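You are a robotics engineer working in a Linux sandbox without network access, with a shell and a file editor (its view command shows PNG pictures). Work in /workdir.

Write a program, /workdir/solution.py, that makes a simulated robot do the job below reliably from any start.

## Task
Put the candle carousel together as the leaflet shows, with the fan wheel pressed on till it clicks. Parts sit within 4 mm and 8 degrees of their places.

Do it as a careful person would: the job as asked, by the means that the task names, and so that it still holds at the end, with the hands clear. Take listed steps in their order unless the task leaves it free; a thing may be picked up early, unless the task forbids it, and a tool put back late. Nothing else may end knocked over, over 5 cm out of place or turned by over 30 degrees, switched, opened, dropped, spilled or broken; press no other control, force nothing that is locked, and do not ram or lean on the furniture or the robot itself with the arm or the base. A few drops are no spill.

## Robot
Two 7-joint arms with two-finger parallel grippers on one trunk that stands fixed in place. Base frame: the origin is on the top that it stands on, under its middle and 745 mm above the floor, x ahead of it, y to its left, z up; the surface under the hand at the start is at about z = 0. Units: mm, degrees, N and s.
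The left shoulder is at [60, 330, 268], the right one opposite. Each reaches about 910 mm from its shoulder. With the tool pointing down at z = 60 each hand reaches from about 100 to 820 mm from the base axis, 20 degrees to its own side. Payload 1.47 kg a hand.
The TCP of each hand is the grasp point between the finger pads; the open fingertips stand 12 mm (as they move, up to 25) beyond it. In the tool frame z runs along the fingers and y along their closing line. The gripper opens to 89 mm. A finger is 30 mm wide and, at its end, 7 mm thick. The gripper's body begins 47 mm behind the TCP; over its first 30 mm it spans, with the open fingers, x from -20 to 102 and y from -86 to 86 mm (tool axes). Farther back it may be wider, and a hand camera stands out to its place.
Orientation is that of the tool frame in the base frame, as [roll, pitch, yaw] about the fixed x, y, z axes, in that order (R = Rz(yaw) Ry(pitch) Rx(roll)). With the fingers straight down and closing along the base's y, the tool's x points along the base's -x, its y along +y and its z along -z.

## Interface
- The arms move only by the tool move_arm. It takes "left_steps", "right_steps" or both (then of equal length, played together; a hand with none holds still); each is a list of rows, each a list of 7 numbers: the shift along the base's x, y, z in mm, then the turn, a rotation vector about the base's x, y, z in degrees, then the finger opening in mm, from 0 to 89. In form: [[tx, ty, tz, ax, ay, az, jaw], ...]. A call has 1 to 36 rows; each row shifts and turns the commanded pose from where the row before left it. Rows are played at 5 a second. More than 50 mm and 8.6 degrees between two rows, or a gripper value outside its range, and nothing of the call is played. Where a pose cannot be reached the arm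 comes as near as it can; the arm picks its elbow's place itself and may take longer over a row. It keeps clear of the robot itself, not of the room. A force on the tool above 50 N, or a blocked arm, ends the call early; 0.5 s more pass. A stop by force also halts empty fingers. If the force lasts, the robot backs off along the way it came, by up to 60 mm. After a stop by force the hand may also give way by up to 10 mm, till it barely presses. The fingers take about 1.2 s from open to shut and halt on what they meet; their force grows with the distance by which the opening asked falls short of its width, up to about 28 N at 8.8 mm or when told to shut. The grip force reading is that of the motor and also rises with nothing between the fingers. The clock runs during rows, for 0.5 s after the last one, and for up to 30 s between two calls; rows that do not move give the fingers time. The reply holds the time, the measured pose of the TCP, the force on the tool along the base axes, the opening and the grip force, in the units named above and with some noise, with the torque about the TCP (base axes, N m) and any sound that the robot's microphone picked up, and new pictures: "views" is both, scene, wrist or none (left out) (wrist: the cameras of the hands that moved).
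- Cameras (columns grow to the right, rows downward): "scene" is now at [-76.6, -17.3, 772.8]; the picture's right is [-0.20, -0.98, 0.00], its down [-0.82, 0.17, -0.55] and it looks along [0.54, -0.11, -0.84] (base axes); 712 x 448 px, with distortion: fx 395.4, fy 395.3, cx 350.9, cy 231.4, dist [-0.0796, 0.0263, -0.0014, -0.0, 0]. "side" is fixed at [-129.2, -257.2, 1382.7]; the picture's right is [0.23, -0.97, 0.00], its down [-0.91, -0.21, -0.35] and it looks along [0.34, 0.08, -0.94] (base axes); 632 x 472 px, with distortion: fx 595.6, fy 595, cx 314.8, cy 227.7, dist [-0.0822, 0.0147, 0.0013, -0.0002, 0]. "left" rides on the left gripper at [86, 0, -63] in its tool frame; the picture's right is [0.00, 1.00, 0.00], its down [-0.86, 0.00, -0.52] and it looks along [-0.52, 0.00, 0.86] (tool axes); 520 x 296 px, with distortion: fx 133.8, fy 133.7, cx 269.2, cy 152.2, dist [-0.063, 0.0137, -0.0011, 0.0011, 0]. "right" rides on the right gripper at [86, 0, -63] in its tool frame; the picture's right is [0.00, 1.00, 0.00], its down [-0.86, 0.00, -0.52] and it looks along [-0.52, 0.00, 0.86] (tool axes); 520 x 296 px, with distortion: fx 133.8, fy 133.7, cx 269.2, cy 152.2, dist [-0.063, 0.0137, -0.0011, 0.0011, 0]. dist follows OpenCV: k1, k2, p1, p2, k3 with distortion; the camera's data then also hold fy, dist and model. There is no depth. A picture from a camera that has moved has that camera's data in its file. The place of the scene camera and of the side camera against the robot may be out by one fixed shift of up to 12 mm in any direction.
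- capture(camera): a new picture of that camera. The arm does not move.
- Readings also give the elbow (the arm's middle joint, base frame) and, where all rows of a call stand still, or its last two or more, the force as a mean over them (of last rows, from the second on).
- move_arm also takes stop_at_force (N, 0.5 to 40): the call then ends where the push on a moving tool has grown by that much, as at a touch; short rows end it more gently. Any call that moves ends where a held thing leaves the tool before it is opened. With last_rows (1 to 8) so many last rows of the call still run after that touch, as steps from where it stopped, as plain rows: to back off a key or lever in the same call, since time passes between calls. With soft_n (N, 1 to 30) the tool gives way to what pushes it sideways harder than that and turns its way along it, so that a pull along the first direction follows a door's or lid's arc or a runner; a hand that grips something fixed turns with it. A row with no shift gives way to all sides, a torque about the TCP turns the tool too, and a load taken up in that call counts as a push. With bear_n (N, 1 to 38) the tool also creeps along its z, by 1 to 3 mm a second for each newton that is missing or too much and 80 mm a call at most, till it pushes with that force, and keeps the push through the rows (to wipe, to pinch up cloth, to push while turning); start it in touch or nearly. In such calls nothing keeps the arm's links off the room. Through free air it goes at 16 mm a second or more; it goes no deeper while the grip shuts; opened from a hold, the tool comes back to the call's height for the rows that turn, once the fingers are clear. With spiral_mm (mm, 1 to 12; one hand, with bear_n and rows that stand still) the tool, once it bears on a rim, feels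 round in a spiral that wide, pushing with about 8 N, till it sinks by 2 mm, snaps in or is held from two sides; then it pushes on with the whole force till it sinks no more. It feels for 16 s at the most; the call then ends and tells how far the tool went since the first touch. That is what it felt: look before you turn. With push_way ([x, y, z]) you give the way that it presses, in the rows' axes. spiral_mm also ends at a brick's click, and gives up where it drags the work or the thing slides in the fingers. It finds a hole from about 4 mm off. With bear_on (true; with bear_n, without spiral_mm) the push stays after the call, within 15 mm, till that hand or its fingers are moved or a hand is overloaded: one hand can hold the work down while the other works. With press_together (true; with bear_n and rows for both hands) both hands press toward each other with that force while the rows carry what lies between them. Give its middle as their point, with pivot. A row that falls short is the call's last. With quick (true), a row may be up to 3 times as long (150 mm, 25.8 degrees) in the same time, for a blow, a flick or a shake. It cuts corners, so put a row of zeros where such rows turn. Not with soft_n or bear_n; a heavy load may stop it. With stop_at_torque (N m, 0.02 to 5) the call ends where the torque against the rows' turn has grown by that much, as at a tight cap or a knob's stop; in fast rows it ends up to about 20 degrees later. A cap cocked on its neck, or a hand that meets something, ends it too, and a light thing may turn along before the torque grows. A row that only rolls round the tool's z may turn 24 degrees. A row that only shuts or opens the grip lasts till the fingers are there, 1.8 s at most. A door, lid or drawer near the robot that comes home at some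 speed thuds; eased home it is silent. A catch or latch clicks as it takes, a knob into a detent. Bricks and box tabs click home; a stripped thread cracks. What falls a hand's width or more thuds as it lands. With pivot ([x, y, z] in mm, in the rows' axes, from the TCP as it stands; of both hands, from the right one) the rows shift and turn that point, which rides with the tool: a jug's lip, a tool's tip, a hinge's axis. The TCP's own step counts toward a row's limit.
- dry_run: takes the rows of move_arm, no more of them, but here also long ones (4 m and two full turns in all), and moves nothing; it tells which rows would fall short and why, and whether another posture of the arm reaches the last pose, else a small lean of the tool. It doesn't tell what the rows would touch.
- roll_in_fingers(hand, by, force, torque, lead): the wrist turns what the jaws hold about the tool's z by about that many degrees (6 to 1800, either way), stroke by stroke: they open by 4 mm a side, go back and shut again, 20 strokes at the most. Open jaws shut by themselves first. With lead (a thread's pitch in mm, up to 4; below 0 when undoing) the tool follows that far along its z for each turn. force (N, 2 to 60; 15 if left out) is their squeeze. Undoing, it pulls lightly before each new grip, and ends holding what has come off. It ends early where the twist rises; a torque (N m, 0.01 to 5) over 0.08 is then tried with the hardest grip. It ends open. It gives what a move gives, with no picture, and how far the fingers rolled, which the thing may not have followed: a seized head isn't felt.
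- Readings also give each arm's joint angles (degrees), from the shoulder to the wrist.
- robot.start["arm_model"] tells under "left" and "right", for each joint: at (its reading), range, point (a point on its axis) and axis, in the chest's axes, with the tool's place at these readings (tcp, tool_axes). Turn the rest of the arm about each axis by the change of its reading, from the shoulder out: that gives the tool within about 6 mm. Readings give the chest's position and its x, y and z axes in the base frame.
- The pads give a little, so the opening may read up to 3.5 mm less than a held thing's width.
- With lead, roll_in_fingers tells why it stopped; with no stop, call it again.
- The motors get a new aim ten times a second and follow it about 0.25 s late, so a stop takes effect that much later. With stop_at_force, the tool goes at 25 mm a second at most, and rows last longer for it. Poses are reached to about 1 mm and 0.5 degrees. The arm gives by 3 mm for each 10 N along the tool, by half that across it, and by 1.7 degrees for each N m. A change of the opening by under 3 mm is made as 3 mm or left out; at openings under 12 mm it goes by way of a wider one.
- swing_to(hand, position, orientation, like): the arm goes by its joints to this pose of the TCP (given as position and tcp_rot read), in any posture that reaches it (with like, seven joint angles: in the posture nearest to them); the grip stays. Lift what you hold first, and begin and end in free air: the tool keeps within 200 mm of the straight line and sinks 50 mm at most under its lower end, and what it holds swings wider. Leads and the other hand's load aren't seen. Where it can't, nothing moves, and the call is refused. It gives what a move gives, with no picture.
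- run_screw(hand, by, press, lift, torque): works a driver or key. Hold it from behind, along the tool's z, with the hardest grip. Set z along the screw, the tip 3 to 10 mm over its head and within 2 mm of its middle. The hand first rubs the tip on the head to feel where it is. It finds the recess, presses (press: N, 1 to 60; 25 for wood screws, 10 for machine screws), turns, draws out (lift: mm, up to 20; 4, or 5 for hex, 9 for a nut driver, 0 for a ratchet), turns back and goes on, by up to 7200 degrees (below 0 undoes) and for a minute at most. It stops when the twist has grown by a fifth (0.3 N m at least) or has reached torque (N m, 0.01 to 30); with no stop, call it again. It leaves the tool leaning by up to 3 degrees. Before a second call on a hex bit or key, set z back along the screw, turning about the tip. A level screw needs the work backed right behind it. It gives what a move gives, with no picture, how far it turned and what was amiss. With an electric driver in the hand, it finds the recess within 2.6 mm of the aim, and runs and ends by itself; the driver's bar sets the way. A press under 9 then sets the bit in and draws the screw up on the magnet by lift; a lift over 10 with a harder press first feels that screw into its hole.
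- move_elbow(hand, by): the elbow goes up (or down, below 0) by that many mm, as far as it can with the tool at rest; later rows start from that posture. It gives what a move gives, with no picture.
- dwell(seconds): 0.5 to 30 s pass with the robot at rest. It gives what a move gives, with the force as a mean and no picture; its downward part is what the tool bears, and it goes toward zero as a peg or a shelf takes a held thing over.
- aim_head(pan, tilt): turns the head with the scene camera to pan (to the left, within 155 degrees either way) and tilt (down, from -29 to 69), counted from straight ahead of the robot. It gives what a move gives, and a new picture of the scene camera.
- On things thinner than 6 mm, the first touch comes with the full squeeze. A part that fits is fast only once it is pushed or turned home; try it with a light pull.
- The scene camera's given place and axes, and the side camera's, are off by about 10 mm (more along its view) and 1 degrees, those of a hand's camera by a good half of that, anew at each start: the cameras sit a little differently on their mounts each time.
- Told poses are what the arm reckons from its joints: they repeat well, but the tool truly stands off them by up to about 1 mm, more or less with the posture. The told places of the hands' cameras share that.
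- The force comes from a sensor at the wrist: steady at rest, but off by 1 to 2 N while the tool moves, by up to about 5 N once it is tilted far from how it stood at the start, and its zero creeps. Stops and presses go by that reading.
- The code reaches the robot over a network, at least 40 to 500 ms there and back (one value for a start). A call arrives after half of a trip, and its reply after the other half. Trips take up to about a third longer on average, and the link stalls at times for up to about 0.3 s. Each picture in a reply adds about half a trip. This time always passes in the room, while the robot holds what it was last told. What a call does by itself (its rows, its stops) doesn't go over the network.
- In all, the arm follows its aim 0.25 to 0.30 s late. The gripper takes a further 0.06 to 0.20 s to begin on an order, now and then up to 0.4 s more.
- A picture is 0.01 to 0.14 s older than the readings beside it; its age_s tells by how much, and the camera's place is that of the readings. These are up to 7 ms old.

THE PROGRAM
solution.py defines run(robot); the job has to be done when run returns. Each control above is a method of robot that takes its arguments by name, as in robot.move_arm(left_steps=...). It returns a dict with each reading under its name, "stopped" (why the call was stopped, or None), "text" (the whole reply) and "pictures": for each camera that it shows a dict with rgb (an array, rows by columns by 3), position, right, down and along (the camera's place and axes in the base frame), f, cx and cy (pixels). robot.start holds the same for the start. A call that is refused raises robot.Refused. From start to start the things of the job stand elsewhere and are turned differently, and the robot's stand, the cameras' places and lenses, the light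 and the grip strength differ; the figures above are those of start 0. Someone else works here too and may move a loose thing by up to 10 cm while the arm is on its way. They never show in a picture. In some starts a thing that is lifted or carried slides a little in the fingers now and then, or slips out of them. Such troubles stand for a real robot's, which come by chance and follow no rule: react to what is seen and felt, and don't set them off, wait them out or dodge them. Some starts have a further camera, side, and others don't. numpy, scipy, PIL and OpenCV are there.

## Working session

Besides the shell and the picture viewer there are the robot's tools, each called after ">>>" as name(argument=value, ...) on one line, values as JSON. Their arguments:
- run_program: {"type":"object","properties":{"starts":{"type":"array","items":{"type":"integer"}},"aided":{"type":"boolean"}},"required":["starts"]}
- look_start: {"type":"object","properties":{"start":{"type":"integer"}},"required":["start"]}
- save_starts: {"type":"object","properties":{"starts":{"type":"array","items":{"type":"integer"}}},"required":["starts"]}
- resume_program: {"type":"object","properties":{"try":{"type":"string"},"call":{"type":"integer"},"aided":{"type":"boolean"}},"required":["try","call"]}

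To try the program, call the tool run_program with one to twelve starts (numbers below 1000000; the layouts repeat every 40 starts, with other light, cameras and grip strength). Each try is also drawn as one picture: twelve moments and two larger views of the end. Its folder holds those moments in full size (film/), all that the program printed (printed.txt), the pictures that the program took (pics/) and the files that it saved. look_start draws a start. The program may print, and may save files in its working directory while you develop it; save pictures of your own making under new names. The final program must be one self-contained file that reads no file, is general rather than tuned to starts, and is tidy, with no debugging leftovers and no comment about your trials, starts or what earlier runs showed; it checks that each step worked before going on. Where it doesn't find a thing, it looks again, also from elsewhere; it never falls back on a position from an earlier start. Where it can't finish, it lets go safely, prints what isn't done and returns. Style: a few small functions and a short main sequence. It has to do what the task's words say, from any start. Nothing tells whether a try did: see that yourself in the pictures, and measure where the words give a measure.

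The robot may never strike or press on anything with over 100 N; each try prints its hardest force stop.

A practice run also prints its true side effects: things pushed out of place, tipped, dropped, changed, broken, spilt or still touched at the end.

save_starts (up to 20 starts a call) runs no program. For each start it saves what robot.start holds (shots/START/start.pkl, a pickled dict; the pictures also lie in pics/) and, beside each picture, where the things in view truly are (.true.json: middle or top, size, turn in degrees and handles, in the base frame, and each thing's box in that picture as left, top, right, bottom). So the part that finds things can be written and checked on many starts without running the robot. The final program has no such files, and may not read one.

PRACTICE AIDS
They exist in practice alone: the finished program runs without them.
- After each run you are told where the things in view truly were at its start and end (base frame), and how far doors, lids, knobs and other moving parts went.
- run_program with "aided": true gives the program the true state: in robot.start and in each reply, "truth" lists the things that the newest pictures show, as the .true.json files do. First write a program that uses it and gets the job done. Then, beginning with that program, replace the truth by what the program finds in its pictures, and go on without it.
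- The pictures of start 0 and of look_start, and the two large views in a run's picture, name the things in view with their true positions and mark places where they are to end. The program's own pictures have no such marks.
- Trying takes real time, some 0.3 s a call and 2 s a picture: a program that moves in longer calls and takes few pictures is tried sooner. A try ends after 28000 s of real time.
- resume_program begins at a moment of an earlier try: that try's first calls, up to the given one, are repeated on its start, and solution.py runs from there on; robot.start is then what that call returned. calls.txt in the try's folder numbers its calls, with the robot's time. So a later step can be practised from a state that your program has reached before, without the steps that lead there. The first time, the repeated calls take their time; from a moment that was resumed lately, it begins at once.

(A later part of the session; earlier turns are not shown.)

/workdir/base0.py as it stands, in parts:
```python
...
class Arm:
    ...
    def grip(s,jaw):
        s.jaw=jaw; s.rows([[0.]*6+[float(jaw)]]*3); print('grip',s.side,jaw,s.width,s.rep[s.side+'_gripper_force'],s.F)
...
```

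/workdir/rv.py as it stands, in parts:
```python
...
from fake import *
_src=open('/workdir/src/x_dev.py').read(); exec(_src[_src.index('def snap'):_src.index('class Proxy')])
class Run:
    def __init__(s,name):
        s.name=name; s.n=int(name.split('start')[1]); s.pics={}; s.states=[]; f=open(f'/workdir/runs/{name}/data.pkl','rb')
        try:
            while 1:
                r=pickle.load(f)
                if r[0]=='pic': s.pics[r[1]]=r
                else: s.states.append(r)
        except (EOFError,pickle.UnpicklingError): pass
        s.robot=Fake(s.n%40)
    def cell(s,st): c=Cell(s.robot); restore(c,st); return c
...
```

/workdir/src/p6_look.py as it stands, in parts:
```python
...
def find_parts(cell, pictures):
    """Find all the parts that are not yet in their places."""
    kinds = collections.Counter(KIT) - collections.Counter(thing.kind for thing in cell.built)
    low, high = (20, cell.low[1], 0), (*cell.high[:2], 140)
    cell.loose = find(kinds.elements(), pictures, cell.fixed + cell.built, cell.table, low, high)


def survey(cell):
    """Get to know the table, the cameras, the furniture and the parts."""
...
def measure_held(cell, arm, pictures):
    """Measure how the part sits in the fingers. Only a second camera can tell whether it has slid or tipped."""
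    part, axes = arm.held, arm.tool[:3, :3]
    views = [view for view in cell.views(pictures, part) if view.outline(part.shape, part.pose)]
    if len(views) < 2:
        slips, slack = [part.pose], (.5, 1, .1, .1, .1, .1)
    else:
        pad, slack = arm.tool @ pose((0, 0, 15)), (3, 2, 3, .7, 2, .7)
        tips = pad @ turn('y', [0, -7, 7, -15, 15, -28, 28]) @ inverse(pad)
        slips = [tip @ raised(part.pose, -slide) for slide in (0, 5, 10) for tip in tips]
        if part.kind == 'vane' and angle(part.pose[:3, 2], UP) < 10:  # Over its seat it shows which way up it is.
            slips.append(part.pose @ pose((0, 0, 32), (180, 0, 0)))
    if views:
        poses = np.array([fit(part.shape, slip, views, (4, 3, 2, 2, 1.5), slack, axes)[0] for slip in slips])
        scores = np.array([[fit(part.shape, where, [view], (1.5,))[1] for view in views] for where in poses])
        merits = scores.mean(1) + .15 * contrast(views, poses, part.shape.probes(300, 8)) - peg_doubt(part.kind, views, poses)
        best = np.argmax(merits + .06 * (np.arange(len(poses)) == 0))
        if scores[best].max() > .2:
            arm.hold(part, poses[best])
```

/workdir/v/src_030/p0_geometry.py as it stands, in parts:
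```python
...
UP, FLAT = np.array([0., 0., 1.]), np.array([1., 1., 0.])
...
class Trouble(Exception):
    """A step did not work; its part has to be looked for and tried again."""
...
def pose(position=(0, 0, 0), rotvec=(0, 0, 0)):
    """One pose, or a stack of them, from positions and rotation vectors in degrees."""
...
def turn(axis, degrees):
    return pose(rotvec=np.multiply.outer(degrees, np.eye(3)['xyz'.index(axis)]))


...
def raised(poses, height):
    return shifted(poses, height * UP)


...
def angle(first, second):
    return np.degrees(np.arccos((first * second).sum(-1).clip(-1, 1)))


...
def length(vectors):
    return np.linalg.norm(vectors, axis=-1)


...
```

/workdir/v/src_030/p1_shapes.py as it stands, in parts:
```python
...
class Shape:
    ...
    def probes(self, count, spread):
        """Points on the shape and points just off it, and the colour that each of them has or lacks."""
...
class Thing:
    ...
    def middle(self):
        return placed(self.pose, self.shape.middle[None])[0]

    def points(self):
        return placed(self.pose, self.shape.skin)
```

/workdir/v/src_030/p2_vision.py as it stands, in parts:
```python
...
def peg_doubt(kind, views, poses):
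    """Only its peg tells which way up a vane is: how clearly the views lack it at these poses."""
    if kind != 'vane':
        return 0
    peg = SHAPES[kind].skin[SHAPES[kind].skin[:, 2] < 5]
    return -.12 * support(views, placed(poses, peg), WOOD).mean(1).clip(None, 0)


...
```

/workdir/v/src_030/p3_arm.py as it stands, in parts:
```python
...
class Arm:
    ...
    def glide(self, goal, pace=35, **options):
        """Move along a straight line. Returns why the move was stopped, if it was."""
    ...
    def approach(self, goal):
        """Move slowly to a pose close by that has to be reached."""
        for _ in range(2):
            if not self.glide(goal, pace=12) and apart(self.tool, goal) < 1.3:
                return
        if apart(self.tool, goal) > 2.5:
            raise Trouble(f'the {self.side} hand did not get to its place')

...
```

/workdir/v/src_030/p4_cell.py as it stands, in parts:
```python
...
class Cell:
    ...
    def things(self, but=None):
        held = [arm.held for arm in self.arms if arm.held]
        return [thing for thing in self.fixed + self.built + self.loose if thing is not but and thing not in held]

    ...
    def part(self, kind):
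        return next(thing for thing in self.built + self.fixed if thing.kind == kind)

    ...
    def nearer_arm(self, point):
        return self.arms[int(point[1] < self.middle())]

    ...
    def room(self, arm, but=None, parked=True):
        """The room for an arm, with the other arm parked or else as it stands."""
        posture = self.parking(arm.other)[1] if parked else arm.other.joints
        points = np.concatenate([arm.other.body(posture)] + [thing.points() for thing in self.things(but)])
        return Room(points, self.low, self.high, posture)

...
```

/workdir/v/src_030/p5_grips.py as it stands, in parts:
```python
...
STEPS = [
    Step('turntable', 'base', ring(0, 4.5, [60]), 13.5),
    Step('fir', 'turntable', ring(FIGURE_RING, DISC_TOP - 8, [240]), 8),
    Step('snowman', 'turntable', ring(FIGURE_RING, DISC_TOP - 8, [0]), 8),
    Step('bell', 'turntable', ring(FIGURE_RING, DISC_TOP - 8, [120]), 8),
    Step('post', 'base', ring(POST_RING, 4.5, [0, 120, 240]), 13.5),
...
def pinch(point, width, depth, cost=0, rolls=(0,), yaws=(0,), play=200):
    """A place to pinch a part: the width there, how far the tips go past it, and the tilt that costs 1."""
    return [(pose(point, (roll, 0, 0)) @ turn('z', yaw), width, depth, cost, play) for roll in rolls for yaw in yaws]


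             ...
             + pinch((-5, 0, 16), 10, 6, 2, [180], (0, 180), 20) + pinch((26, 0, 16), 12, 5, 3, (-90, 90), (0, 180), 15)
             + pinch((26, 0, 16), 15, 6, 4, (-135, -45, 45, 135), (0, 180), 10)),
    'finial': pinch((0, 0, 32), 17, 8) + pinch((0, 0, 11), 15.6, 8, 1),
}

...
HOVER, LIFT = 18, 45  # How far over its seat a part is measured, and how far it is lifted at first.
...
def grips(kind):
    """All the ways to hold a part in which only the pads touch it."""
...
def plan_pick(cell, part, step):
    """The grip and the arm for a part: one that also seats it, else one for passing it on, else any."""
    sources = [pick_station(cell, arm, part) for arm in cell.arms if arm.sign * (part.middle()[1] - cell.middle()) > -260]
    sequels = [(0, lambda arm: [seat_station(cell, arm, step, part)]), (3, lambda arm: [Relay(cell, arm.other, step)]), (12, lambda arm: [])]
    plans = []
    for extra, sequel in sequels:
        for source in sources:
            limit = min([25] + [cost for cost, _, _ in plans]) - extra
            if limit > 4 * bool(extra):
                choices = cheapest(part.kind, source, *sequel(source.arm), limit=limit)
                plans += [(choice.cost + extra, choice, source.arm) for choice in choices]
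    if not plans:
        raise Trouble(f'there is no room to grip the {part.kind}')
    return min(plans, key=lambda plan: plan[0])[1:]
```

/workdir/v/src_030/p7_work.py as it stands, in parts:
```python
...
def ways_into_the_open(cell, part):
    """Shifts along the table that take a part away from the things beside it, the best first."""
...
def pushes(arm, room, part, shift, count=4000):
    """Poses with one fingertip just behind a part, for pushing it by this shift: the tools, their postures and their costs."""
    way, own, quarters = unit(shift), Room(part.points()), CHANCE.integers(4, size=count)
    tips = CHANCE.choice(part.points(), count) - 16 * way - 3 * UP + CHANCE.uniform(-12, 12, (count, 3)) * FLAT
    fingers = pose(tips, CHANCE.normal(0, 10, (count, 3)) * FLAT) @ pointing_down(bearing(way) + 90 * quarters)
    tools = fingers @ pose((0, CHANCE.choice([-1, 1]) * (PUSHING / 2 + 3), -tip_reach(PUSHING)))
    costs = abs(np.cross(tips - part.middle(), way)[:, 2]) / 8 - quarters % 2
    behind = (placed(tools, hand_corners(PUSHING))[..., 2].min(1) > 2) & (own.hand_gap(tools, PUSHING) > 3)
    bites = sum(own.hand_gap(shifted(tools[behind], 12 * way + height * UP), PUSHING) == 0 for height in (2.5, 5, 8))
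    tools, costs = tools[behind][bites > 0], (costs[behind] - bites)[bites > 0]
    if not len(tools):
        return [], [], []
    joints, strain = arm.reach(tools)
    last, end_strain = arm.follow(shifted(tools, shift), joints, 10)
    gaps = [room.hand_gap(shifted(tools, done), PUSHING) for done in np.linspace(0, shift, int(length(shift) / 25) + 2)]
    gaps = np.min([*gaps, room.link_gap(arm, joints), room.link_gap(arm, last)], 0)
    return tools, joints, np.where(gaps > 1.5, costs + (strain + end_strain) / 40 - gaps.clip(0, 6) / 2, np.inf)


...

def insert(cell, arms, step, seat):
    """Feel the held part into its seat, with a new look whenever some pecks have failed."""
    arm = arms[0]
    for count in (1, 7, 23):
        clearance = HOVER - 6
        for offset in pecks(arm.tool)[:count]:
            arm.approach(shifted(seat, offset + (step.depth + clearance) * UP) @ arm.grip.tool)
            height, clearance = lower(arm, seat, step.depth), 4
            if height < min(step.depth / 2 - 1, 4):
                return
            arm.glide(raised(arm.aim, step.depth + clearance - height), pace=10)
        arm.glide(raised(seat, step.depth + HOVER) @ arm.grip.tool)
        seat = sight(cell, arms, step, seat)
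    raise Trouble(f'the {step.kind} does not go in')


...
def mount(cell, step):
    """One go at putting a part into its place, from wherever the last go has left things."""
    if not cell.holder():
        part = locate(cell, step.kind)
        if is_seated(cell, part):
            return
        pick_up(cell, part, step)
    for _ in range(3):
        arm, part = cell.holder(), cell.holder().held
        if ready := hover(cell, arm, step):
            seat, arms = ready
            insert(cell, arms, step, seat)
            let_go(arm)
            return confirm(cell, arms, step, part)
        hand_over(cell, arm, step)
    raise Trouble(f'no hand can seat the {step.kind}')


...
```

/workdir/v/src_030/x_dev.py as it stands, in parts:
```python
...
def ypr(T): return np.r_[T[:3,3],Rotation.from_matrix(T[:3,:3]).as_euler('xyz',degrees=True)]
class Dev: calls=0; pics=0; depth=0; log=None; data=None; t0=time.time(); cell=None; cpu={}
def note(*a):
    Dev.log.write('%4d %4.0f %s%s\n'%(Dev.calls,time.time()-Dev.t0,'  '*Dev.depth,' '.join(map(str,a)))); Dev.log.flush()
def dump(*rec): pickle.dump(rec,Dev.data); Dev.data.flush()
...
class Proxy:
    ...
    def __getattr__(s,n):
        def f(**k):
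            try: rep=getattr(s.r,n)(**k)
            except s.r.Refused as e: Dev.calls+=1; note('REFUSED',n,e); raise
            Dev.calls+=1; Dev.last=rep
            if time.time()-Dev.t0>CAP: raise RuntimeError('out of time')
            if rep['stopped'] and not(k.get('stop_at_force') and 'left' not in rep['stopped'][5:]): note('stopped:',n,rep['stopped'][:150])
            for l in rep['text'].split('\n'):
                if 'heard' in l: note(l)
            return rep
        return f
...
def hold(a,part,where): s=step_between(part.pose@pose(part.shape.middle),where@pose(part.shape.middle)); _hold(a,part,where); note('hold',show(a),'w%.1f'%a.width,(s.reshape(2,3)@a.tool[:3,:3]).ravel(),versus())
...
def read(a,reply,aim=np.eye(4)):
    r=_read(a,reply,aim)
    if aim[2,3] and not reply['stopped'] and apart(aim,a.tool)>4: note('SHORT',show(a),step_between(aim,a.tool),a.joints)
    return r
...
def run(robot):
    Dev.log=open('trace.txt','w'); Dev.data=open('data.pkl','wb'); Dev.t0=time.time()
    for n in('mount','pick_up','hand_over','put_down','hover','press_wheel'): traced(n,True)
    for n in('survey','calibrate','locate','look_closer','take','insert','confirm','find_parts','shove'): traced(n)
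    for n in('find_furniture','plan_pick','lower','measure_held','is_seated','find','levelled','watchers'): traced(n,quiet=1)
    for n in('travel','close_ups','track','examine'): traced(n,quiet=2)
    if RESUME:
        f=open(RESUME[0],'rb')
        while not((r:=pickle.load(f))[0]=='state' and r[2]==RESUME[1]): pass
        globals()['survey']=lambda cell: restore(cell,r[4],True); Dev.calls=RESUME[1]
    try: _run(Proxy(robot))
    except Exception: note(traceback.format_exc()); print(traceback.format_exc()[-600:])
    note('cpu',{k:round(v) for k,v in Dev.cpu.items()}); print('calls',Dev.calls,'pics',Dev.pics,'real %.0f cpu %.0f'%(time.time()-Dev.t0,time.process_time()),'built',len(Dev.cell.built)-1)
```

```bash
cd /workdir && export OMP_NUM_THREADS=1; python - <<'E'
p='src/p6_look.py'; s=open(p).read()
s=s.replace("""        if part.kind == 'vane' and angle(part.pose[:3, 2], UP) < 10:  # Over its seat it shows which way up it is.
            slips.append(part.pose @ pose((0, 0, 32), (180, 0, 0)))
""","")
s=s.replace("""part.shape.probes(300, 8)) - peg_doubt(part.kind, views, poses)
        best""","""part.shape.probes(300, 8))
        best""")
s=s.replace('''    """Find all the parts that are not yet in their places."""''','''    """Find all the parts that are not yet in their places. Those by the base come first, before the carousel overhangs them."""''')
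s=s.replace("""cell.fixed + cell.built, cell.table, low, high)

""","""cell.fixed + cell.built, cell.table, low, high)
    cell.loose.sort(key=lambda part: length(part.middle() - cell.part('base').middle()))

""")
open(p,'w').write(s)
p='src/p7_work.py'; s=open(p).read()
s=s.replace('''def insert(cell, arms, step, seat):''','''def feel_peg(arm, seat, depth):
    """A vane looks much the same either way up. If its peg points down, it touches the hub beside the socket."""
    beside = seat @ pose((6, 0, 0)) @ arm.grip.tool
    arm.approach(raised(beside, depth + HOVER - 6))
    touched = arm.glide(raised(beside, 3), pace=1.5, stop_at_force=3)
    arm.glide(raised(beside, depth + HOVER - 6), pace=10)
    if not touched:
        arm.hold(arm.held, arm.held.pose @ pose((0, 0, 32), (180, 0, 0)))
        raise Trouble('the vane is upside down')


def insert(cell, arms, step, seat):''')
s=s.replace('''            seat, arms = ready
''','''            seat, arms = ready
            if step.kind == 'vane':
                feel_peg(arm, seat, step.depth)
''')
open(p,'w').write(s)
p='src/x_dev.py'; s=open(p).read()
s=s.replace("""                if 'heard' in l: note(l)
""","""                if 'heard' in l or 'leant' in l or 'touch' in l[:60] and not l.startswith('stopped'): note(l)
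            dump('call',Dev.calls,n,k,[(rep[x+'_joint angles'],rep[x+'_position'],rep[x+'_tcp_rot']) for x in('left','right')],rep['stopped'],[l for l in rep['text'].split('\\n') if ':' not in l])
""")
s=s.replace("'find_parts','shove')","'find_parts','shove','feel_peg')")
open(p,'w').write(s)
p='rv.py'; s=open(p).read()
s=s.replace("s.states=[];","s.states=[]; s.calls=[];").replace("                else: s.states","                elif r[0]=='call': s.calls.append(r)\n                else: s.states")
open(p,'w').write(s)
E
./build.sh; cat > a27.py <<'E'
# how often can a part that lies near the carousel be gripped or shoved?
from rv import *
import sys
kind=sys.argv[1]; rng=np.random.default_rng(1); res=[]
REST={'vane':[((-76,-4.6),2.8),((170,0),23),((-76,-4.6),2.8)],'finial':[((0,0),0),((85,0),7)]}
for name in('031_start73','031_start77','031_start81','031_start75'):
    r=Run(name); st=[s for s in r.states if s[1]=='mount'][-1]; c=r.cell(st[4]); c.loose=[]
    for a in c.arms: a.held=None
    w=c.part('wheel'); c.built=[t for t in c.built if t.kind not in('vane','finial')]; bare=list(c.built)
    vanes=[Thing('vane',s) for s in w.pose@STEPS[8].seats]; step=STEPS[8+(kind=='finial')]
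    n=0
    while n<int(sys.argv[2]):
        (roll,pitch),z=REST[kind][rng.integers(len(REST[kind]))]
        T=pose((*(w.pose[:2,3]+rng.uniform(-190,190,2)),z))@turn('z',rng.uniform(0,360))@turn('y',pitch)@turn('x',roll); part=Thing(kind,T)
        c.built=bare+(vanes if kind=='finial' else [v for k,v in enumerate(vanes) if k!=n%6]); c.loose=[part]
        if length((part.middle()-w.pose[:3,3])[:2])>175: continue
        P=np.concatenate([t.points() for t in c.things(part) if t.kind in('base','rack','tray','leaflet','stand','robot')]); P=P[P[:,2]<30]
        if cKDTree(P[:,:2]).query(part.points()[:,:2])[0].min()<3.6: continue
        n+=1; t=time.time()
        def can():
            try: return plan_pick(c,part,step)[0].cost
            except Trouble: return None
        g=can(); sh=b=None
        if g is None:
            arm=c.nearer_arm(part.middle()); sh=any(min(pushes(arm,c.room(arm,part),part,s)[2],default=99)<2 for s in ways_into_the_open(c,part)) and roll!=0
            c.built=bare; b=can()
        res.append((g is not None,bool(sh),b is not None))
        if g is None: print(name,(part.middle()-w.pose[:3,3])[:2],ypr(T)[3:],'shove',sh,'bare',b,'%.0fs'%(time.time()-t),flush=True)
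res=np.array(res); print(len(res),'grip',res[:,0].sum(),'else shove',res[:,1].sum(),'bare grip',res[:,2].sum())
E
(timeout 560 python a27.py vane 12 > v/a.txt &  timeout 560 python a27.py finial 12 > v/b.txt; wait); cat v/a.txt v/b.txt
```

```text
1854 solution.py
031_start73 [125.5 -33.7] [-76.   -4.6  77.5] shove False bare 5.986587014019863 13s
031_start73 [102.2 117.5] [-76.   -4.6 -13.1] shove False bare 8.872715052725754 9s
031_start73 [-125.7  113.3] [170.    0.  159.4] shove False bare 8.26793057013824 8s
031_start73 [-159.4  -66.4] [ 170.     0.  -164.4] shove False bare 9.876903438023028 12s
031_start73 [114.5  35.2] [170.    0.   98.4] shove False bare None 12s
031_start73 [131.8  15.5] [-76.   -4.6  95.4] shove True bare 11.61349214453306 10s
031_start77 [-121.3    8.2] [-76.   -4.6  99.1] shove True bare 10.055816774749825 13s
031_start81 [160.6  69.3] [170.    0.   14.7] shove True bare 9.979071334161135 9s
031_start81 [-171.9    2.9] [170.    0.  151.1] shove False bare None 29s
031_start81 [ -75.2 -136.7] [170.    0.   25.6] shove False bare 13.501002622993859 8s
031_start81 [-111.9    5. ] [-76.   -4.6  88.8] shove False bare 15.760128995026703 18s
031_start81 [-155.8   17.3] [ 170.     0.  -152.4] shove False bare 11.283774325590453 27s
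031_start75 [-112.7  -13.5] [-76.   -4.6  98. ] shove True bare 15.909085033467216 18s
031_start75 [117.   56.2] [-76.   -4.6 -69.8] shove False bare 11.817090297007345 11s
031_start75 [117.3 -60.2] [170.   -0.  -93.9] shove False bare None 8s
48 grip 33 else shove 4 bare grip 12
031_start73 [ 92.4 100.3] [85.  0. 69.] shove False bare 4.302635825502438 7s
031_start73 [117.6  58.3] [85.   0.  46.3] shove True bare 6.787280083279789 8s
031_start77 [-56.3 107.6] [85.  -0.  90.5] shove False bare 7.527181900181953 27s
031_start77 [-130.1   39.4] [85.   0.  93.7] shove True bare None 12s
031_start81 [  36.7 -126. ] [85.   0.  99.4] shove True bare None 10s
031_start81 [-131.9  -56.3] [85.   0.  49.4] shove True bare 4.436934096960417 16s
031_start81 [-107.7  107.1] [ 85.    0.  112.5] shove True bare 7.248938335218794 12s
031_start75 [136.2 -88.6] [  85.     0.  -157.8] shove False bare None 10s
031_start75 [122.4  88.1] [ 85.    0.  151.8] shove True bare 4.411569470197833 13s
031_start75 [ 55.7 105.2] [  85.    0. -153.] shove True bare None 10s
031_start75 [140.3 -19.8] [  85.     0.  -178.6] shove False bare None 10s
031_start75 [ 91.6 -92.5] [ 85.   -0.  126.5] shove True bare 5.9958361066888735 7s
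031_start75 [135.9 -50. ] [85.   0.   1.3] shove False bare None 10s
48 grip 35 else shove 8 bare grip 7
```

```bash
cd /workdir && export OMP_NUM_THREADS=1; python - <<'E'
p='src/p5_grips.py'; s=open(p).read()
s=s.replace("""(0, 180), 10)),
    'finial'""","""(0, 180), 10)
             + pinch((22, 0, 16), 10, 6, 7, [180], (0, 180), 35) + pinch((22, 0, 16), 12, 5, 7, (-90, 90), (0, 180), 35)),
    'finial'""")
open(p,'w').write(s)
p='src/p7_work.py'; s=open(p).read()
s=s.replace("CHANCE.normal(0, 10, (count, 3)) * FLAT)","CHANCE.normal(0, 20, (count, 3)) * FLAT)")
open(p,'w').write(s)
E
python -c "
from fake import *
t=time.time(); print(len(grips('vane')),len(grips('finial')),time.time()-t)"
(timeout 560 python a27.py vane 12 > v/a.txt &  timeout 560 python a27.py finial 12 > v/b.txt; wait); cat v/a.txt v/b.txt
```

```text
3926 1000 1.8653652667999268
031_start73 [125.5 -33.7] [-76.   -4.6  77.5] shove False bare 5.986587014019863 12s
031_start73 [102.2 117.5] [-76.   -4.6 -13.1] shove True bare 8.872715052725754 10s
031_start73 [-159.4  -66.4] [ 170.     0.  -164.4] shove False bare 9.876903438023028 13s
031_start73 [114.5  35.2] [170.    0.   98.4] shove False bare None 14s
031_start73 [131.8  15.5] [-76.   -4.6  95.4] shove True bare 11.61349214453306 10s
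031_start77 [-121.3    8.2] [-76.   -4.6  99.1] shove True bare 10.055816774749825 11s
031_start81 [160.6  69.3] [170.    0.   14.7] shove True bare 9.979071334161135 10s
031_start81 [-171.9    2.9] [170.    0.  151.1] shove False bare 11.226018624856117 27s
031_start81 [ -75.2 -136.7] [170.    0.   25.6] shove False bare 13.501002622993859 10s
031_start81 [-111.9    5. ] [-76.   -4.6  88.8] shove False bare 15.760128995026703 21s
031_start81 [-155.8   17.3] [ 170.     0.  -152.4] shove False bare 11.410157387013898 26s
031_start75 [-112.7  -13.5] [-76.   -4.6  98. ] shove True bare 15.909085033467216 17s
031_start75 [117.   56.2] [-76.   -4.6 -69.8] shove False bare 11.817090297007345 13s
031_start75 [117.3 -60.2] [170.   -0.  -93.9] shove False bare None 10s
48 grip 34 else shove 5 bare grip 12
031_start73 [ 92.4 100.3] [85.  0. 69.] shove False bare 4.302635825502438 7s
031_start73 [117.6  58.3] [85.   0.  46.3] shove True bare 6.787280083279789 7s
031_start77 [-56.3 107.6] [85.  -0.  90.5] shove True bare 7.527181900181953 21s
031_start77 [-130.1   39.4] [85.   0.  93.7] shove True bare None 10s
031_start81 [  36.7 -126. ] [85.   0.  99.4] shove True bare None 12s
031_start81 [-131.9  -56.3] [85.   0.  49.4] shove True bare 4.436934096960417 15s
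031_start81 [-107.7  107.1] [ 85.    0.  112.5] shove True bare 7.248938335218794 11s
031_start75 [136.2 -88.6] [  85.     0.  -157.8] shove False bare None 9s
031_start75 [122.4  88.1] [ 85.    0.  151.8] shove True bare 4.411569470197833 11s
031_start75 [ 55.7 105.2] [  85.    0. -153.] shove True bare None 10s
031_start75 [140.3 -19.8] [  85.     0.  -178.6] shove False bare None 11s
031_start75 [ 91.6 -92.5] [ 85.   -0.  126.5] shove True bare 5.9958361066888735 8s
031_start75 [135.9 -50. ] [85.   0.   1.3] shove False bare None 10s
48 grip 35 else shove 9 bare grip 7
```

```bash
cd /workdir && export OMP_NUM_THREADS=1; python - <<'E'
p='src/p5_grips.py'; s=open(p).read()
s=s.replace("limit = min([25] + [cost for cost, _, _ in plans]) - extra","limit = min([25] + [cost - extra for cost, _, _ in plans])")
open(p,'w').write(s)
E
(timeout 570 python a27.py vane 12 > v/a.txt &  timeout 570 python a27.py finial 12 > v/b.txt; wait); cat v/a.txt v/b.txt
```

```text
031_start73 [125.5 -33.7] [-76.   -4.6  77.5] shove False bare 5.986587014019863 16s
031_start73 [102.2 117.5] [-76.   -4.6 -13.1] shove True bare 8.872715052725754 11s
031_start73 [-159.4  -66.4] [ 170.     0.  -164.4] shove False bare 9.876903438023028 14s
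031_start73 [114.5  35.2] [170.    0.   98.4] shove False bare None 15s
031_start73 [131.8  15.5] [-76.   -4.6  95.4] shove True bare 11.61349214453306 11s
031_start77 [-121.3    8.2] [-76.   -4.6  99.1] shove True bare 10.055816774749825 9s
031_start81 [160.6  69.3] [170.    0.   14.7] shove True bare 9.979071334161135 8s
031_start81 [-171.9    2.9] [170.    0.  151.1] shove False bare 11.226018624856117 23s
031_start81 [ -75.2 -136.7] [170.    0.   25.6] shove False bare 13.501002622993859 8s
031_start81 [-111.9    5. ] [-76.   -4.6  88.8] shove False bare 15.760128995026703 17s
031_start81 [-155.8   17.3] [ 170.     0.  -152.4] shove False bare 11.323958211043454 21s
031_start75 [-112.7  -13.5] [-76.   -4.6  98. ] shove True bare 15.909085033467216 13s
031_start75 [117.   56.2] [-76.   -4.6 -69.8] shove False bare 11.817090297007345 10s
031_start75 [117.3 -60.2] [170.   -0.  -93.9] shove False bare None 8s
48 grip 34 else shove 5 bare grip 12
031_start73 [ 92.4 100.3] [85.  0. 69.] shove False bare 4.302635825502438 7s
031_start73 [117.6  58.3] [85.   0.  46.3] shove True bare 6.787280083279789 8s
031_start77 [-56.3 107.6] [85.  -0.  90.5] shove True bare 7.527181900181953 20s
031_start77 [-130.1   39.4] [85.   0.  93.7] shove True bare 4.219730000419761 9s
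031_start81 [  36.7 -126. ] [85.   0.  99.4] shove True bare None 10s
031_start81 [-131.9  -56.3] [85.   0.  49.4] shove True bare 4.436934096960417 12s
031_start81 [-107.7  107.1] [ 85.    0.  112.5] shove True bare 7.248938335218794 9s
031_start75 [136.2 -88.6] [  85.     0.  -157.8] shove False bare None 8s
031_start75 [122.4  88.1] [ 85.    0.  151.8] shove True bare 4.411569470197833 9s
031_start75 [ 55.7 105.2] [  85.    0. -153.] shove True bare None 9s
031_start75 [140.3 -19.8] [  85.     0.  -178.6] shove False bare None 9s
031_start75 [ 91.6 -92.5] [ 85.   -0.  126.5] shove True bare 5.9958361066888735 6s
031_start75 [135.9 -50. ] [85.   0.   1.3] shove False bare None 8s
48 grip 35 else shove 9 bare grip 8
```

```bash
cd /workdir && export OMP_NUM_THREADS=1; cp v/src_030/p5_grips.py src/p5_grips.py; sed -i 's/CHANCE.normal(0, 20, (count, 3)) \* FLAT)/CHANCE.normal(0, 15, (count, 3)) * FLAT)/' src/p7_work.py; ./build.sh
```

```text
1854 solution.py
```

>>> run_program(starts=[113,123,84,86,87,88,89,91,92,93], aided=true)

```text
start 113: the program ran to its end; ended at 1712 s after 884 calls; force stops 0; side effects: none; picture: runs/035_start113/film.png
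truly, at the start (base frame, mm): carousel base middle [334.0, -113.0, 9.0], turned -93.0 degrees; red turntable middle [420.0, 80.0, 87.0], turned -90.0 degrees; wooden fir middle [150.0, -89.0, 31.0], turned 24.0 degrees; wooden snowman middle [491.0, 255.0, 28.0], turned -91.0 degrees; wooden bell middle [239.0, 292.0, 25.0], turned 123.0 degrees; turned post middle [450.0, 175.0, 71.0], turned -90.0 degrees; red candle middle [318.0, 55.0, 41.0], turned -90.0 degrees; turned post middle [420.0, 230.0, 71.0], turned -90.0 degrees; red candle middle [318.0, 115.0, 41.0], turned -90.0 degrees; turned post middle [385.0, 175.0, 71.0], turned -90.0 degrees; red candle middle [318.0, 175.0, 41.0], turned -90.0 degrees; green crown piece middle [261.0, -301.0, 31.0], turned -29.0 degrees; fan vane middle [284.0, -563.0, 9.0], turned -33.0 degrees; fan vane middle [253.0, -414.0, 19.0], turned 10.0 degrees; fan vane middle [582.0, -479.0, 9.0], turned -26.0 degrees; fan vane middle [462.0, -148.0, 11.0], turned 79.0 degrees
truly, at the end (base frame, mm): carousel base middle [334.0, -113.0, 9.0], turned -93.0 degrees; red turntable middle [334.0, -113.0, 84.0], turned -91.0 degrees; wooden fir middle [349.0, -140.0, 56.0], turned 23.0 degrees; wooden snowman middle [350.0, -87.0, 53.0], turned -78.0 degrees; wooden bell middle [303.0, -113.0, 49.0], turned -42.0 degrees; turned post middle [299.0, -166.0, 68.0], turned -150.0 degrees; red candle middle [371.0, -188.0, 41.0], turned -96.0 degrees; turned post middle [305.0, -56.0, 68.0], turned 19.0 degrees; red candle middle [380.0, -44.0, 41.0], turned -94.0 degrees; turned post middle [397.0, -117.0, 68.0], turned -151.0 degrees; red candle middle [251.0, -108.0, 41.0], turned 136.0 degrees; green crown piece middle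 [327.0, -100.0, 123.0], turned 26.0 degrees; fan vane middle [394.0, -82.0, 181.0], turned 27.0 degrees; fan vane middle [391.0, -150.0, 181.0], turned -33.0 degrees; fan vane middle [277.0, -76.0, 181.0], turned 147.0 degrees; fan vane middle [274.0, -144.0, 181.0], turned -153.0 degrees
Trouble: the vane is upside down
Trouble: the other hand cannot take the vane
The carousel is complete.
calls 884 pics 175 real 1310 cpu 124 built 19

start 123: the program ran to its end; ended at 1683 s after 833 calls; force stops 0; side effects: none; picture: runs/035_start123/film.png
truly, at the start (base frame, mm): carousel base middle [325.0, -46.0, 9.0], turned -88.0 degrees; red turntable middle [470.0, 130.0, 87.0], turned -90.0 degrees; wooden fir middle [240.0, 108.0, 31.0], turned 169.0 degrees; wooden snowman middle [459.0, 357.0, 28.0], turned -36.0 degrees; wooden bell middle [301.0, 324.0, 25.0], turned 162.0 degrees; turned post middle [500.0, 225.0, 71.0], turned -90.0 degrees; red candle middle [368.0, 105.0, 41.0], turned -90.0 degrees; turned post middle [470.0, 280.0, 71.0], turned -90.0 degrees; red candle middle [368.0, 165.0, 41.0], turned -90.0 degrees; turned post middle [435.0, 225.0, 71.0], turned -90.0 degrees; red candle middle [368.0, 225.0, 41.0], turned -90.0 degrees; green crown piece middle [330.0, -238.0, 31.0], turned -31.0 degrees; fan vane middle [225.0, -376.0, 10.0], turned -174.0 degrees; fan vane middle [354.0, -504.0, 9.0], turned 5.0 degrees; fan vane middle [368.0, -387.0, 29.0], turned 89.0 degrees; fan vane middle [412.0, -388.0, 29.0], turned 89.0 degrees
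truly, at the end (base frame, mm): carousel base middle [325.0, -47.0, 9.0], turned -88.0 degrees; red turntable middle [325.0, -47.0, 84.0], turned -88.0 degrees; wooden fir middle [342.0, -73.0, 56.0], turned -145.0 degrees; wooden snowman middle [340.0, -19.0, 53.0], turned -20.0 degrees; wooden bell middle [295.0, -48.0, 49.0], turned -57.0 degrees; turned post middle [295.0, -103.0, 68.0], turned -135.0 degrees; red candle middle [365.0, 27.0, 41.0], turned -92.0 degrees; turned post middle [292.0, 8.0, 68.0], turned -28.0 degrees; red candle middle [369.0, -118.0, 41.0], turned -104.0 degrees; turned post middle [389.0, -45.0, 68.0], turned -142.0 degrees; red candle middle [242.0, -49.0, 41.0], turned 140.0 degrees; green crown piece middle [318.0, -35.0, 123.0], turned 32.0 degrees; fan vane middle [385.0, -79.0, 181.0], turned -29.0 degrees; fan vane middle [383.0, -11.0, 181.0], turned 32.0 degrees; fan vane middle [268.0, -82.0, 181.0], turned -149.0 degrees; fan vane middle [327.0, -114.0, 181.0], turned -89.0 degrees
Trouble: the crown slipped out
Trouble: the other hand cannot take the vane
The carousel is complete.
calls 833 pics 172 real 1297 cpu 107 built 19

start 84: the program ran to its end; ended at 1975 s after 840 calls; force stops 0; side effects: none; picture: runs/035_start84/film.png
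truly, at the start (base frame, mm): carousel base middle [356.0, -69.0, 9.0], turned -178.0 degrees; red turntable middle [470.0, 130.0, 87.0], turned -90.0 degrees; wooden fir middle [555.0, 284.0, 31.0], turned 128.0 degrees; wooden snowman middle [251.0, 173.0, 28.0], turned 91.0 degrees; wooden bell middle [516.0, 43.0, 25.0], turned -8.0 degrees; turned post middle [500.0, 225.0, 71.0], turned -90.0 degrees; red candle middle [368.0, 105.0, 41.0], turned -90.0 degrees; turned post middle [470.0, 280.0, 71.0], turned -90.0 degrees; red candle middle [368.0, 165.0, 41.0], turned -90.0 degrees; turned post middle [435.0, 225.0, 71.0], turned -90.0 degrees; red candle middle [368.0, 225.0, 41.0], turned -90.0 degrees; green crown piece middle [347.0, -253.0, 31.0], turned -30.0 degrees; fan vane middle [251.0, -468.0, 11.0], turned 76.0 degrees; fan vane middle [344.0, -402.0, 29.0], turned 90.0 degrees; fan vane middle [225.0, -246.0, 9.0], turned 79.0 degrees; fan vane middle [377.0, -489.0, 9.0], turned 174.0 degrees
truly, at the end (base frame, mm): carousel base middle [356.0, -69.0, 9.0], turned -178.0 degrees; red turntable middle [356.0, -68.0, 84.0], turned -58.0 degrees; wooden fir middle [384.0, -83.0, 56.0], turned 105.0 degrees; wooden snowman middle [355.0, -37.0, 53.0], turned -17.0 degrees; wooden bell middle [330.0, -85.0, 49.0], turned -19.0 degrees; turned post middle [410.0, -35.0, 68.0], turned -42.0 degrees; red candle middle [430.0, -108.0, 41.0], turned -69.0 degrees; turned post middle [299.0, -39.0, 68.0], turned 113.0 degrees; red candle middle [352.0, 14.0, 41.0], turned -63.0 degrees; turned post middle [358.0, -132.0, 68.0], turned -174.0 degrees; red candle middle [286.0, -113.0, 41.0], turned 136.0 degrees; green crown piece middle [344.0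, -62.0, 123.0], turned 62.0 degrees; fan vane middle [393.0, -125.0, 181.0], turned -57.0 degrees; fan vane middle [289.0, -70.0, 181.0], turned -179.0 degrees; fan vane middle [324.0, -128.0, 181.0], turned -119.0 degrees; fan vane middle [388.0, -9.0, 181.0], turned 62.0 degrees
Trouble: the other hand cannot take the vane
Trouble: no free way for the left hand
The carousel is complete.
calls 840 pics 169 real 1466 cpu 132 built 19

start 86: the program ran to its end; ended at 1748 s after 824 calls; force stops 0; side effects: none; picture: runs/035_start86/film.png
truly, at the start (base frame, mm): carousel base middle [299.0, -57.0, 9.0], turned 87.0 degrees; red turntable middle [470.0, 130.0, 87.0], turned -90.0 degrees; wooden fir middle [451.0, 42.0, 31.0], turned 45.0 degrees; wooden snowman middle [247.0, 179.0, 28.0], turned -49.0 degrees; wooden bell middle [453.0, 376.0, 25.0], turned -31.0 degrees; turned post middle [500.0, 225.0, 71.0], turned -90.0 degrees; red candle middle [368.0, 105.0, 41.0], turned -90.0 degrees; turned post middle [470.0, 280.0, 71.0], turned -90.0 degrees; red candle middle [368.0, 165.0, 41.0], turned -90.0 degrees; turned post middle [435.0, 225.0, 71.0], turned -90.0 degrees; red candle middle [368.0, 225.0, 41.0], turned -90.0 degrees; green crown piece middle [347.0, -253.0, 31.0], turned -30.0 degrees; fan vane middle [452.0, -515.0, 9.0], turned 174.0 degrees; fan vane middle [213.0, -441.0, 9.0], turned 108.0 degrees; fan vane middle [388.0, -402.0, 29.0], turned 90.0 degrees; fan vane middle [432.0, -402.0, 29.0], turned 90.0 degrees
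truly, at the end (base frame, mm): carousel base middle [299.0, -57.0, 9.0], turned 87.0 degrees; red turntable middle [299.0, -57.0, 84.0], turned -156.0 degrees; wooden fir middle [330.0, -60.0, 56.0], turned 164.0 degrees; wooden snowman middle [286.0, -29.0, 53.0], turned 22.0 degrees; wooden bell middle [281.0, -82.0, 49.0], turned -151.0 degrees; turned post middle [334.0, -3.0, 68.0], turned -30.0 degrees; red candle middle [382.0, -62.0, 41.0], turned -160.0 degrees; turned post middle [235.0, -53.0, 68.0], turned 124.0 degrees; red candle middle [262.0, 17.0, 41.0], turned -26.0 degrees; turned post middle [328.0, -114.0, 68.0], turned -177.0 degrees; red candle middle [253.0, -127.0, 41.0], turned -179.0 degrees; green crown piece middle [285.0, -57.0, 123.0], turned 87.0 degrees; fan vane middle [360.0, -27.0, 181.0], turned 26.0 degrees; fan vane middle [243.0, -19.0, 181.0], turned 146.0 degrees; fan vane middle [238.0, -86.0, 181.0], turned -154.0 degrees; fan vane middle [295.0, -125.0, 181.0], turned -94.0 degrees
The carousel is complete.
calls 824 pics 172 real 1353 cpu 118 built 19

start 87: the program ran to its end; ended at 1703 s after 852 calls; force stops 0; side effects: none; picture: runs/035_start87/film.png
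truly, at the start (base frame, mm): carousel base middle [298.0, -98.0, 9.0], turned -91.0 degrees; red turntable middle [420.0, 80.0, 87.0], turned -90.0 degrees; wooden fir middle [164.0, 2.0, 31.0], turned -103.0 degrees; wooden snowman middle [212.0, 111.0, 28.0], turned 31.0 degrees; wooden bell middle [403.0, 307.0, 25.0], turned 178.0 degrees; turned post middle [450.0, 175.0, 71.0], turned -90.0 degrees; red candle middle [318.0, 55.0, 41.0], turned -90.0 degrees; turned post middle [420.0, 230.0, 71.0], turned -90.0 degrees; red candle middle [318.0, 115.0, 41.0], turned -90.0 degrees; turned post middle [385.0, 175.0, 71.0], turned -90.0 degrees; red candle middle [318.0, 175.0, 41.0], turned -90.0 degrees; green crown piece middle [285.0, -303.0, 31.0], turned -30.0 degrees; fan vane middle [176.0, -534.0, 11.0], turned -15.0 degrees; fan vane middle [310.0, -579.0, 9.0], turned -74.0 degrees; fan vane middle [326.0, -452.0, 29.0], turned 90.0 degrees; fan vane middle [559.0, -437.0, 9.0], turned 44.0 degrees
truly, at the end (base frame, mm): carousel base middle [298.0, -98.0, 9.0], turned -91.0 degrees; red turntable middle [298.0, -98.0, 84.0], turned -91.0 degrees; wooden fir middle [314.0, -72.0, 56.0], turned -138.0 degrees; wooden snowman middle [268.0, -98.0, 53.0], turned -7.0 degrees; wooden bell middle [313.0, -125.0, 49.0], turned 99.0 degrees; turned post middle [265.0, -153.0, 68.0], turned -148.0 degrees; red candle middle [339.0, -171.0, 41.0], turned -104.0 degrees; turned post middle [267.0, -42.0, 68.0], turned 11.0 degrees; red candle middle [341.0, -27.0, 41.0], turned -87.0 degrees; turned post middle [362.0, -99.0, 68.0], turned -146.0 degrees; red candle middle [215.0, -97.0, 41.0], turned 130.0 degrees; green crown piece middle [292.0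, -86.0, 123.0], turned 29.0 degrees; fan vane middle [240.0, -63.0, 181.0], turned 149.0 degrees; fan vane middle [357.0, -65.0, 181.0], turned 30.0 degrees; fan vane middle [239.0, -131.0, 181.0], turned -151.0 degrees; fan vane middle [300.0, -30.0, 181.0], turned 89.0 degrees
The carousel is complete.
calls 852 pics 170 real 1321 cpu 118 built 19

start 88: the program ran to its end; ended at 1587 s after 837 calls; force stops 0; side effects: none; picture: runs/035_start88/film.png
truly, at the start (base frame, mm): carousel base middle [295.0, -110.0, 9.0], turned -90.0 degrees; red turntable middle [404.0, 85.0, 87.0], turned -90.0 degrees; wooden fir middle [426.0, -36.0, 31.0], turned 95.0 degrees; wooden snowman middle [243.0, 310.0, 28.0], turned -110.0 degrees; wooden bell middle [329.0, 302.0, 25.0], turned 163.0 degrees; turned post middle [433.0, 180.0, 71.0], turned -90.0 degrees; red candle middle [302.0, 60.0, 41.0], turned -90.0 degrees; turned post middle [403.0, 235.0, 71.0], turned -90.0 degrees; red candle middle [302.0, 120.0, 41.0], turned -90.0 degrees; turned post middle [368.0, 180.0, 71.0], turned -90.0 degrees; red candle middle [301.0, 180.0, 41.0], turned -90.0 degrees; green crown piece middle [267.0, -290.0, 31.0], turned -31.0 degrees; fan vane middle [161.0, -435.0, 15.0], turned -7.0 degrees; fan vane middle [346.0, -578.0, 9.0], turned -113.0 degrees; fan vane middle [306.0, -439.0, 29.0], turned 89.0 degrees; fan vane middle [350.0, -440.0, 29.0], turned 89.0 degrees
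truly, at the end (base frame, mm): carousel base middle [295.0, -110.0, 9.0], turned -90.0 degrees; red turntable middle [295.0, -110.0, 84.0], turned -90.0 degrees; wooden fir middle [311.0, -137.0, 56.0], turned 159.0 degrees; wooden snowman middle [311.0, -84.0, 53.0], turned -61.0 degrees; wooden bell middle [265.0, -110.0, 49.0], turned -35.0 degrees; turned post middle [359.0, -110.0, 68.0], turned -71.0 degrees; red candle middle [337.0, -182.0, 41.0], turned -103.0 degrees; turned post middle [263.0, -55.0, 68.0], turned 72.0 degrees; red candle middle [337.0, -38.0, 41.0], turned -98.0 degrees; turned post middle [263.0, -166.0, 68.0], turned 157.0 degrees; red candle middle [212.0, -110.0, 41.0], turned 139.0 degrees; green crown piece middle [310.0, -110.0, 123.0], turned -90.0 degrees; fan vane middle [295.0, -42.0, 181.0], turned 91.0 degrees; fan vane middle [355.0, -144.0, 181.0], turned -29.0 degrees; fan vane middle [237.0, -145.0, 181.0], turned -150.0 degrees; fan vane middle [296.0, -178.0, 181.0], turned -90.0 degrees
The carousel is complete.
calls 837 pics 166 real 1266 cpu 112 built 19

start 89: the program ran to its end; ended at 1548 s after 802 calls; force stops 0; side effects: none; picture: runs/035_start89/film.png
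truly, at the start (base frame, mm): carousel base middle [281.0, -63.0, 9.0], turned -94.0 degrees; red turntable middle [525.0, 260.0, 80.0], turned -166.0 degrees; wooden fir middle [202.0, 345.0, 31.0], turned -77.0 degrees; wooden snowman middle [143.0, 133.0, 28.0], turned 92.0 degrees; wooden bell middle [124.0, 176.0, 25.0], turned 86.0 degrees; turned post middle [400.0, 225.0, 71.0], turned -90.0 degrees; red candle middle [268.0, 105.0, 41.0], turned -90.0 degrees; turned post middle [370.0, 280.0, 71.0], turned -90.0 degrees; red candle middle [268.0, 165.0, 41.0], turned -90.0 degrees; turned post middle [335.0, 225.0, 71.0], turned -90.0 degrees; red candle middle [268.0, 225.0, 41.0], turned -90.0 degrees; green crown piece middle [247.0, -253.0, 31.0], turned -30.0 degrees; fan vane middle [200.0, -402.0, 29.0], turned 90.0 degrees; fan vane middle [128.0, -459.0, 9.0], turned 79.0 degrees; fan vane middle [288.0, -402.0, 29.0], turned 90.0 degrees; fan vane middle [285.0, -528.0, 9.0], turned -118.0 degrees
truly, at the end (base frame, mm): carousel base middle [281.0, -63.0, 9.0], turned -94.0 degrees; red turntable middle [281.0, -63.0, 84.0], turned 144.0 degrees; wooden fir middle [294.0, -91.0, 56.0], turned -156.0 degrees; wooden snowman middle [299.0, -38.0, 53.0], turned -135.0 degrees; wooden bell middle [251.0, -60.0, 49.0], turned -16.0 degrees; turned post middle [245.0, -116.0, 68.0], turned -141.0 degrees; red candle middle [328.0, 6.0, 41.0], turned -102.0 degrees; turned post middle [254.0, -5.0, 68.0], turned -33.0 degrees; red candle middle [317.0, -138.0, 41.0], turned -114.0 degrees; turned post middle [345.0, -68.0, 68.0], turned -159.0 degrees; red candle middle [198.0, -57.0, 41.0], turned 130.0 degrees; green crown piece middle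 [295.0, -64.0, 123.0], turned -94.0 degrees; fan vane middle [276.0, -131.0, 181.0], turned -95.0 degrees; fan vane middle [286.0, 5.0, 181.0], turned 86.0 degrees; fan vane middle [220.0, -93.0, 181.0], turned -154.0 degrees; fan vane middle [337.0, -101.0, 181.0], turned -34.0 degrees
Trouble: no free way for the left hand
The carousel is complete.
calls 802 pics 163 real 1233 cpu 107 built 19

start 91: the program ran to its end; ended at 1655 s after 858 calls; force stops 0; side effects: none; picture: runs/035_start91/film.png
truly, at the start (base frame, mm): carousel base middle [295.0, -110.0, 9.0], turned -90.0 degrees; red turntable middle [420.0, 80.0, 87.0], turned -90.0 degrees; wooden fir middle [243.0, -6.0, 18.0], turned -121.0 degrees; wooden snowman middle [177.0, 41.0, 28.0], turned -2.0 degrees; wooden bell middle [419.0, 315.0, 25.0], turned 126.0 degrees; turned post middle [450.0, 175.0, 71.0], turned -90.0 degrees; red candle middle [318.0, 55.0, 41.0], turned -90.0 degrees; turned post middle [420.0, 230.0, 71.0], turned -90.0 degrees; red candle middle [318.0, 115.0, 41.0], turned -90.0 degrees; turned post middle [385.0, 175.0, 71.0], turned -90.0 degrees; red candle middle [318.0, 175.0, 41.0], turned -90.0 degrees; green crown piece middle [297.0, -303.0, 31.0], turned -30.0 degrees; fan vane middle [409.0, -576.0, 9.0], turned -116.0 degrees; fan vane middle [294.0, -452.0, 29.0], turned 90.0 degrees; fan vane middle [202.0, -529.0, 9.0], turned -55.0 degrees; fan vane middle [382.0, -452.0, 29.0], turned 90.0 degrees
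truly, at the end (base frame, mm): carousel base middle [295.0, -110.0, 9.0], turned -90.0 degrees; red turntable middle [295.0, -110.0, 84.0], turned -95.0 degrees; wooden fir middle [308.0, -138.0, 56.0], turned 135.0 degrees; wooden snowman middle [313.0, -84.0, 53.0], turned -30.0 degrees; wooden bell middle [265.0, -107.0, 49.0], turned -50.0 degrees; turned post middle [359.0, -110.0, 68.0], turned -79.0 degrees; red candle middle [336.0, -182.0, 41.0], turned -94.0 degrees; turned post middle [263.0, -55.0, 68.0], turned 114.0 degrees; red candle middle [336.0, -38.0, 41.0], turned -94.0 degrees; turned post middle [263.0, -165.0, 68.0], turned 148.0 degrees; red candle middle [212.0, -110.0, 41.0], turned 139.0 degrees; green crown piece middle [288.0, -98.0, 123.0], turned 30.0 degrees; fan vane middle [354.0, -76.0, 181.0], turned 30.0 degrees; fan vane middle [236.0, -144.0, 181.0], turned -150.0 degrees; fan vane middle [236.0, -76.0, 181.0], turned 150.0 degrees; fan vane middle [295.0, -178.0, 181.0], turned -91.0 degrees
The carousel is complete.
calls 858 pics 166 real 1343 cpu 121 built 19

start 92: the program ran to its end; ended at 2040 s after 944 calls; force stops 0; side effects: none; picture: runs/035_start92/film.png
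truly, at the start (base frame, mm): carousel base middle [389.0, -60.0, 9.0], turned -88.0 degrees; red turntable middle [470.0, 130.0, 87.0], turned -90.0 degrees; wooden fir middle [552.0, 182.0, 31.0], turned 150.0 degrees; wooden snowman middle [213.0, 5.0, 28.0], turned 154.0 degrees; wooden bell middle [241.0, 73.0, 25.0], turned 19.0 degrees; turned post middle [500.0, 225.0, 71.0], turned -90.0 degrees; red candle middle [368.0, 105.0, 41.0], turned -90.0 degrees; turned post middle [470.0, 280.0, 71.0], turned -90.0 degrees; red candle middle [368.0, 165.0, 41.0], turned -90.0 degrees; turned post middle [435.0, 225.0, 71.0], turned -90.0 degrees; red candle middle [368.0, 225.0, 41.0], turned -90.0 degrees; green crown piece middle [347.0, -253.0, 31.0], turned -30.0 degrees; fan vane middle [300.0, -402.0, 29.0], turned 90.0 degrees; fan vane middle [344.0, -402.0, 29.0], turned 90.0 degrees; fan vane middle [467.0, -476.0, 21.0], turned 95.0 degrees; fan vane middle [376.0, -529.0, 9.0], turned -112.0 degrees
truly, at the end (base frame, mm): carousel base middle [389.0, -60.0, 9.0], turned -88.0 degrees; red turntable middle [389.0, -60.0, 84.0], turned -86.0 degrees; wooden fir middle [406.0, -86.0, 56.0], turned 45.0 degrees; wooden snowman middle [402.0, -32.0, 53.0], turned 146.0 degrees; wooden bell middle [358.0, -62.0, 49.0], turned -59.0 degrees; turned post middle [358.0, -116.0, 68.0], turned -144.0 degrees; red candle middle [428.0, 14.0, 41.0], turned -89.0 degrees; turned post middle [355.0, -5.0, 68.0], turned 12.0 degrees; red candle middle [432.0, -131.0, 41.0], turned -102.0 degrees; turned post middle [453.0, -58.0, 68.0], turned -143.0 degrees; red candle middle [305.0, -62.0, 41.0], turned 142.0 degrees; green crown piece middle [381.0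, -48.0, 123.0], turned 32.0 degrees; fan vane middle [392.0, -128.0, 181.0], turned -88.0 degrees; fan vane middle [331.0, -96.0, 181.0], turned -148.0 degrees; fan vane middle [449.0, -92.0, 181.0], turned -28.0 degrees; fan vane middle [446.0, -24.0, 181.0], turned 32.0 degrees
Trouble: the fingers missed the wheel: they stood at 0 mm
The carousel is complete.
calls 944 pics 173 real 1491 cpu 118 built 19

start 93: the program ran to its end; ended at 1667 s after 835 calls; force stops 0; side effects: none; picture: runs/035_start93/film.png
truly, at the start (base frame, mm): carousel base middle [341.0, -112.0, 9.0], turned -92.0 degrees; red turntable middle [470.0, 80.0, 87.0], turned -90.0 degrees; wooden fir middle [279.0, 308.0, 31.0], turned 63.0 degrees; wooden snowman middle [220.0, 199.0, 28.0], turned -49.0 degrees; wooden bell middle [403.0, 293.0, 25.0], turned -71.0 degrees; turned post middle [500.0, 175.0, 71.0], turned -90.0 degrees; red candle middle [368.0, 55.0, 41.0], turned -90.0 degrees; turned post middle [470.0, 230.0, 71.0], turned -90.0 degrees; red candle middle [368.0, 115.0, 41.0], turned -90.0 degrees; turned post middle [435.0, 175.0, 71.0], turned -90.0 degrees; red candle middle [368.0, 175.0, 41.0], turned -90.0 degrees; green crown piece middle [347.0, -303.0, 31.0], turned -30.0 degrees; fan vane middle [300.0, -452.0, 29.0], turned 90.0 degrees; fan vane middle [306.0, -560.0, 9.0], turned -172.0 degrees; fan vane middle [388.0, -452.0, 29.0], turned 90.0 degrees; fan vane middle [432.0, -452.0, 29.0], turned 90.0 degrees
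truly, at the end (base frame, mm): carousel base middle [341.0, -112.0, 9.0], turned -92.0 degrees; red turntable middle [341.0, -112.0, 84.0], turned -92.0 degrees; wooden fir middle [357.0, -86.0, 56.0], turned 94.0 degrees; wooden snowman middle [310.0, -111.0, 53.0], turned -162.0 degrees; wooden bell middle [355.0, -139.0, 49.0], turned 173.0 degrees; turned post middle [307.0, -166.0, 68.0], turned -149.0 degrees; red candle middle [379.0, -186.0, 41.0], turned -103.0 degrees; turned post middle [311.0, -55.0, 68.0], turned 10.0 degrees; red candle middle [386.0, -42.0, 41.0], turned -95.0 degrees; turned post middle [405.0, -114.0, 68.0], turned -152.0 degrees; red candle middle [258.0, -108.0, 41.0], turned 133.0 degrees; green crown piece middle [335.0, -100.0, 123.0], turned 28.0 degrees; fan vane middle [281.0, -143.0, 181.0], turned -152.0 degrees; fan vane middle [401.0, -80.0, 181.0], turned 28.0 degrees; fan vane middle [339.0, -180.0, 181.0], turned -92.0 degrees; fan vane middle [284.0, -75.0, 181.0], turned 148.0 degrees
Trouble: the vane slipped out
The carousel is complete.
calls 835 pics 187 real 1272 cpu 124 built 19
```

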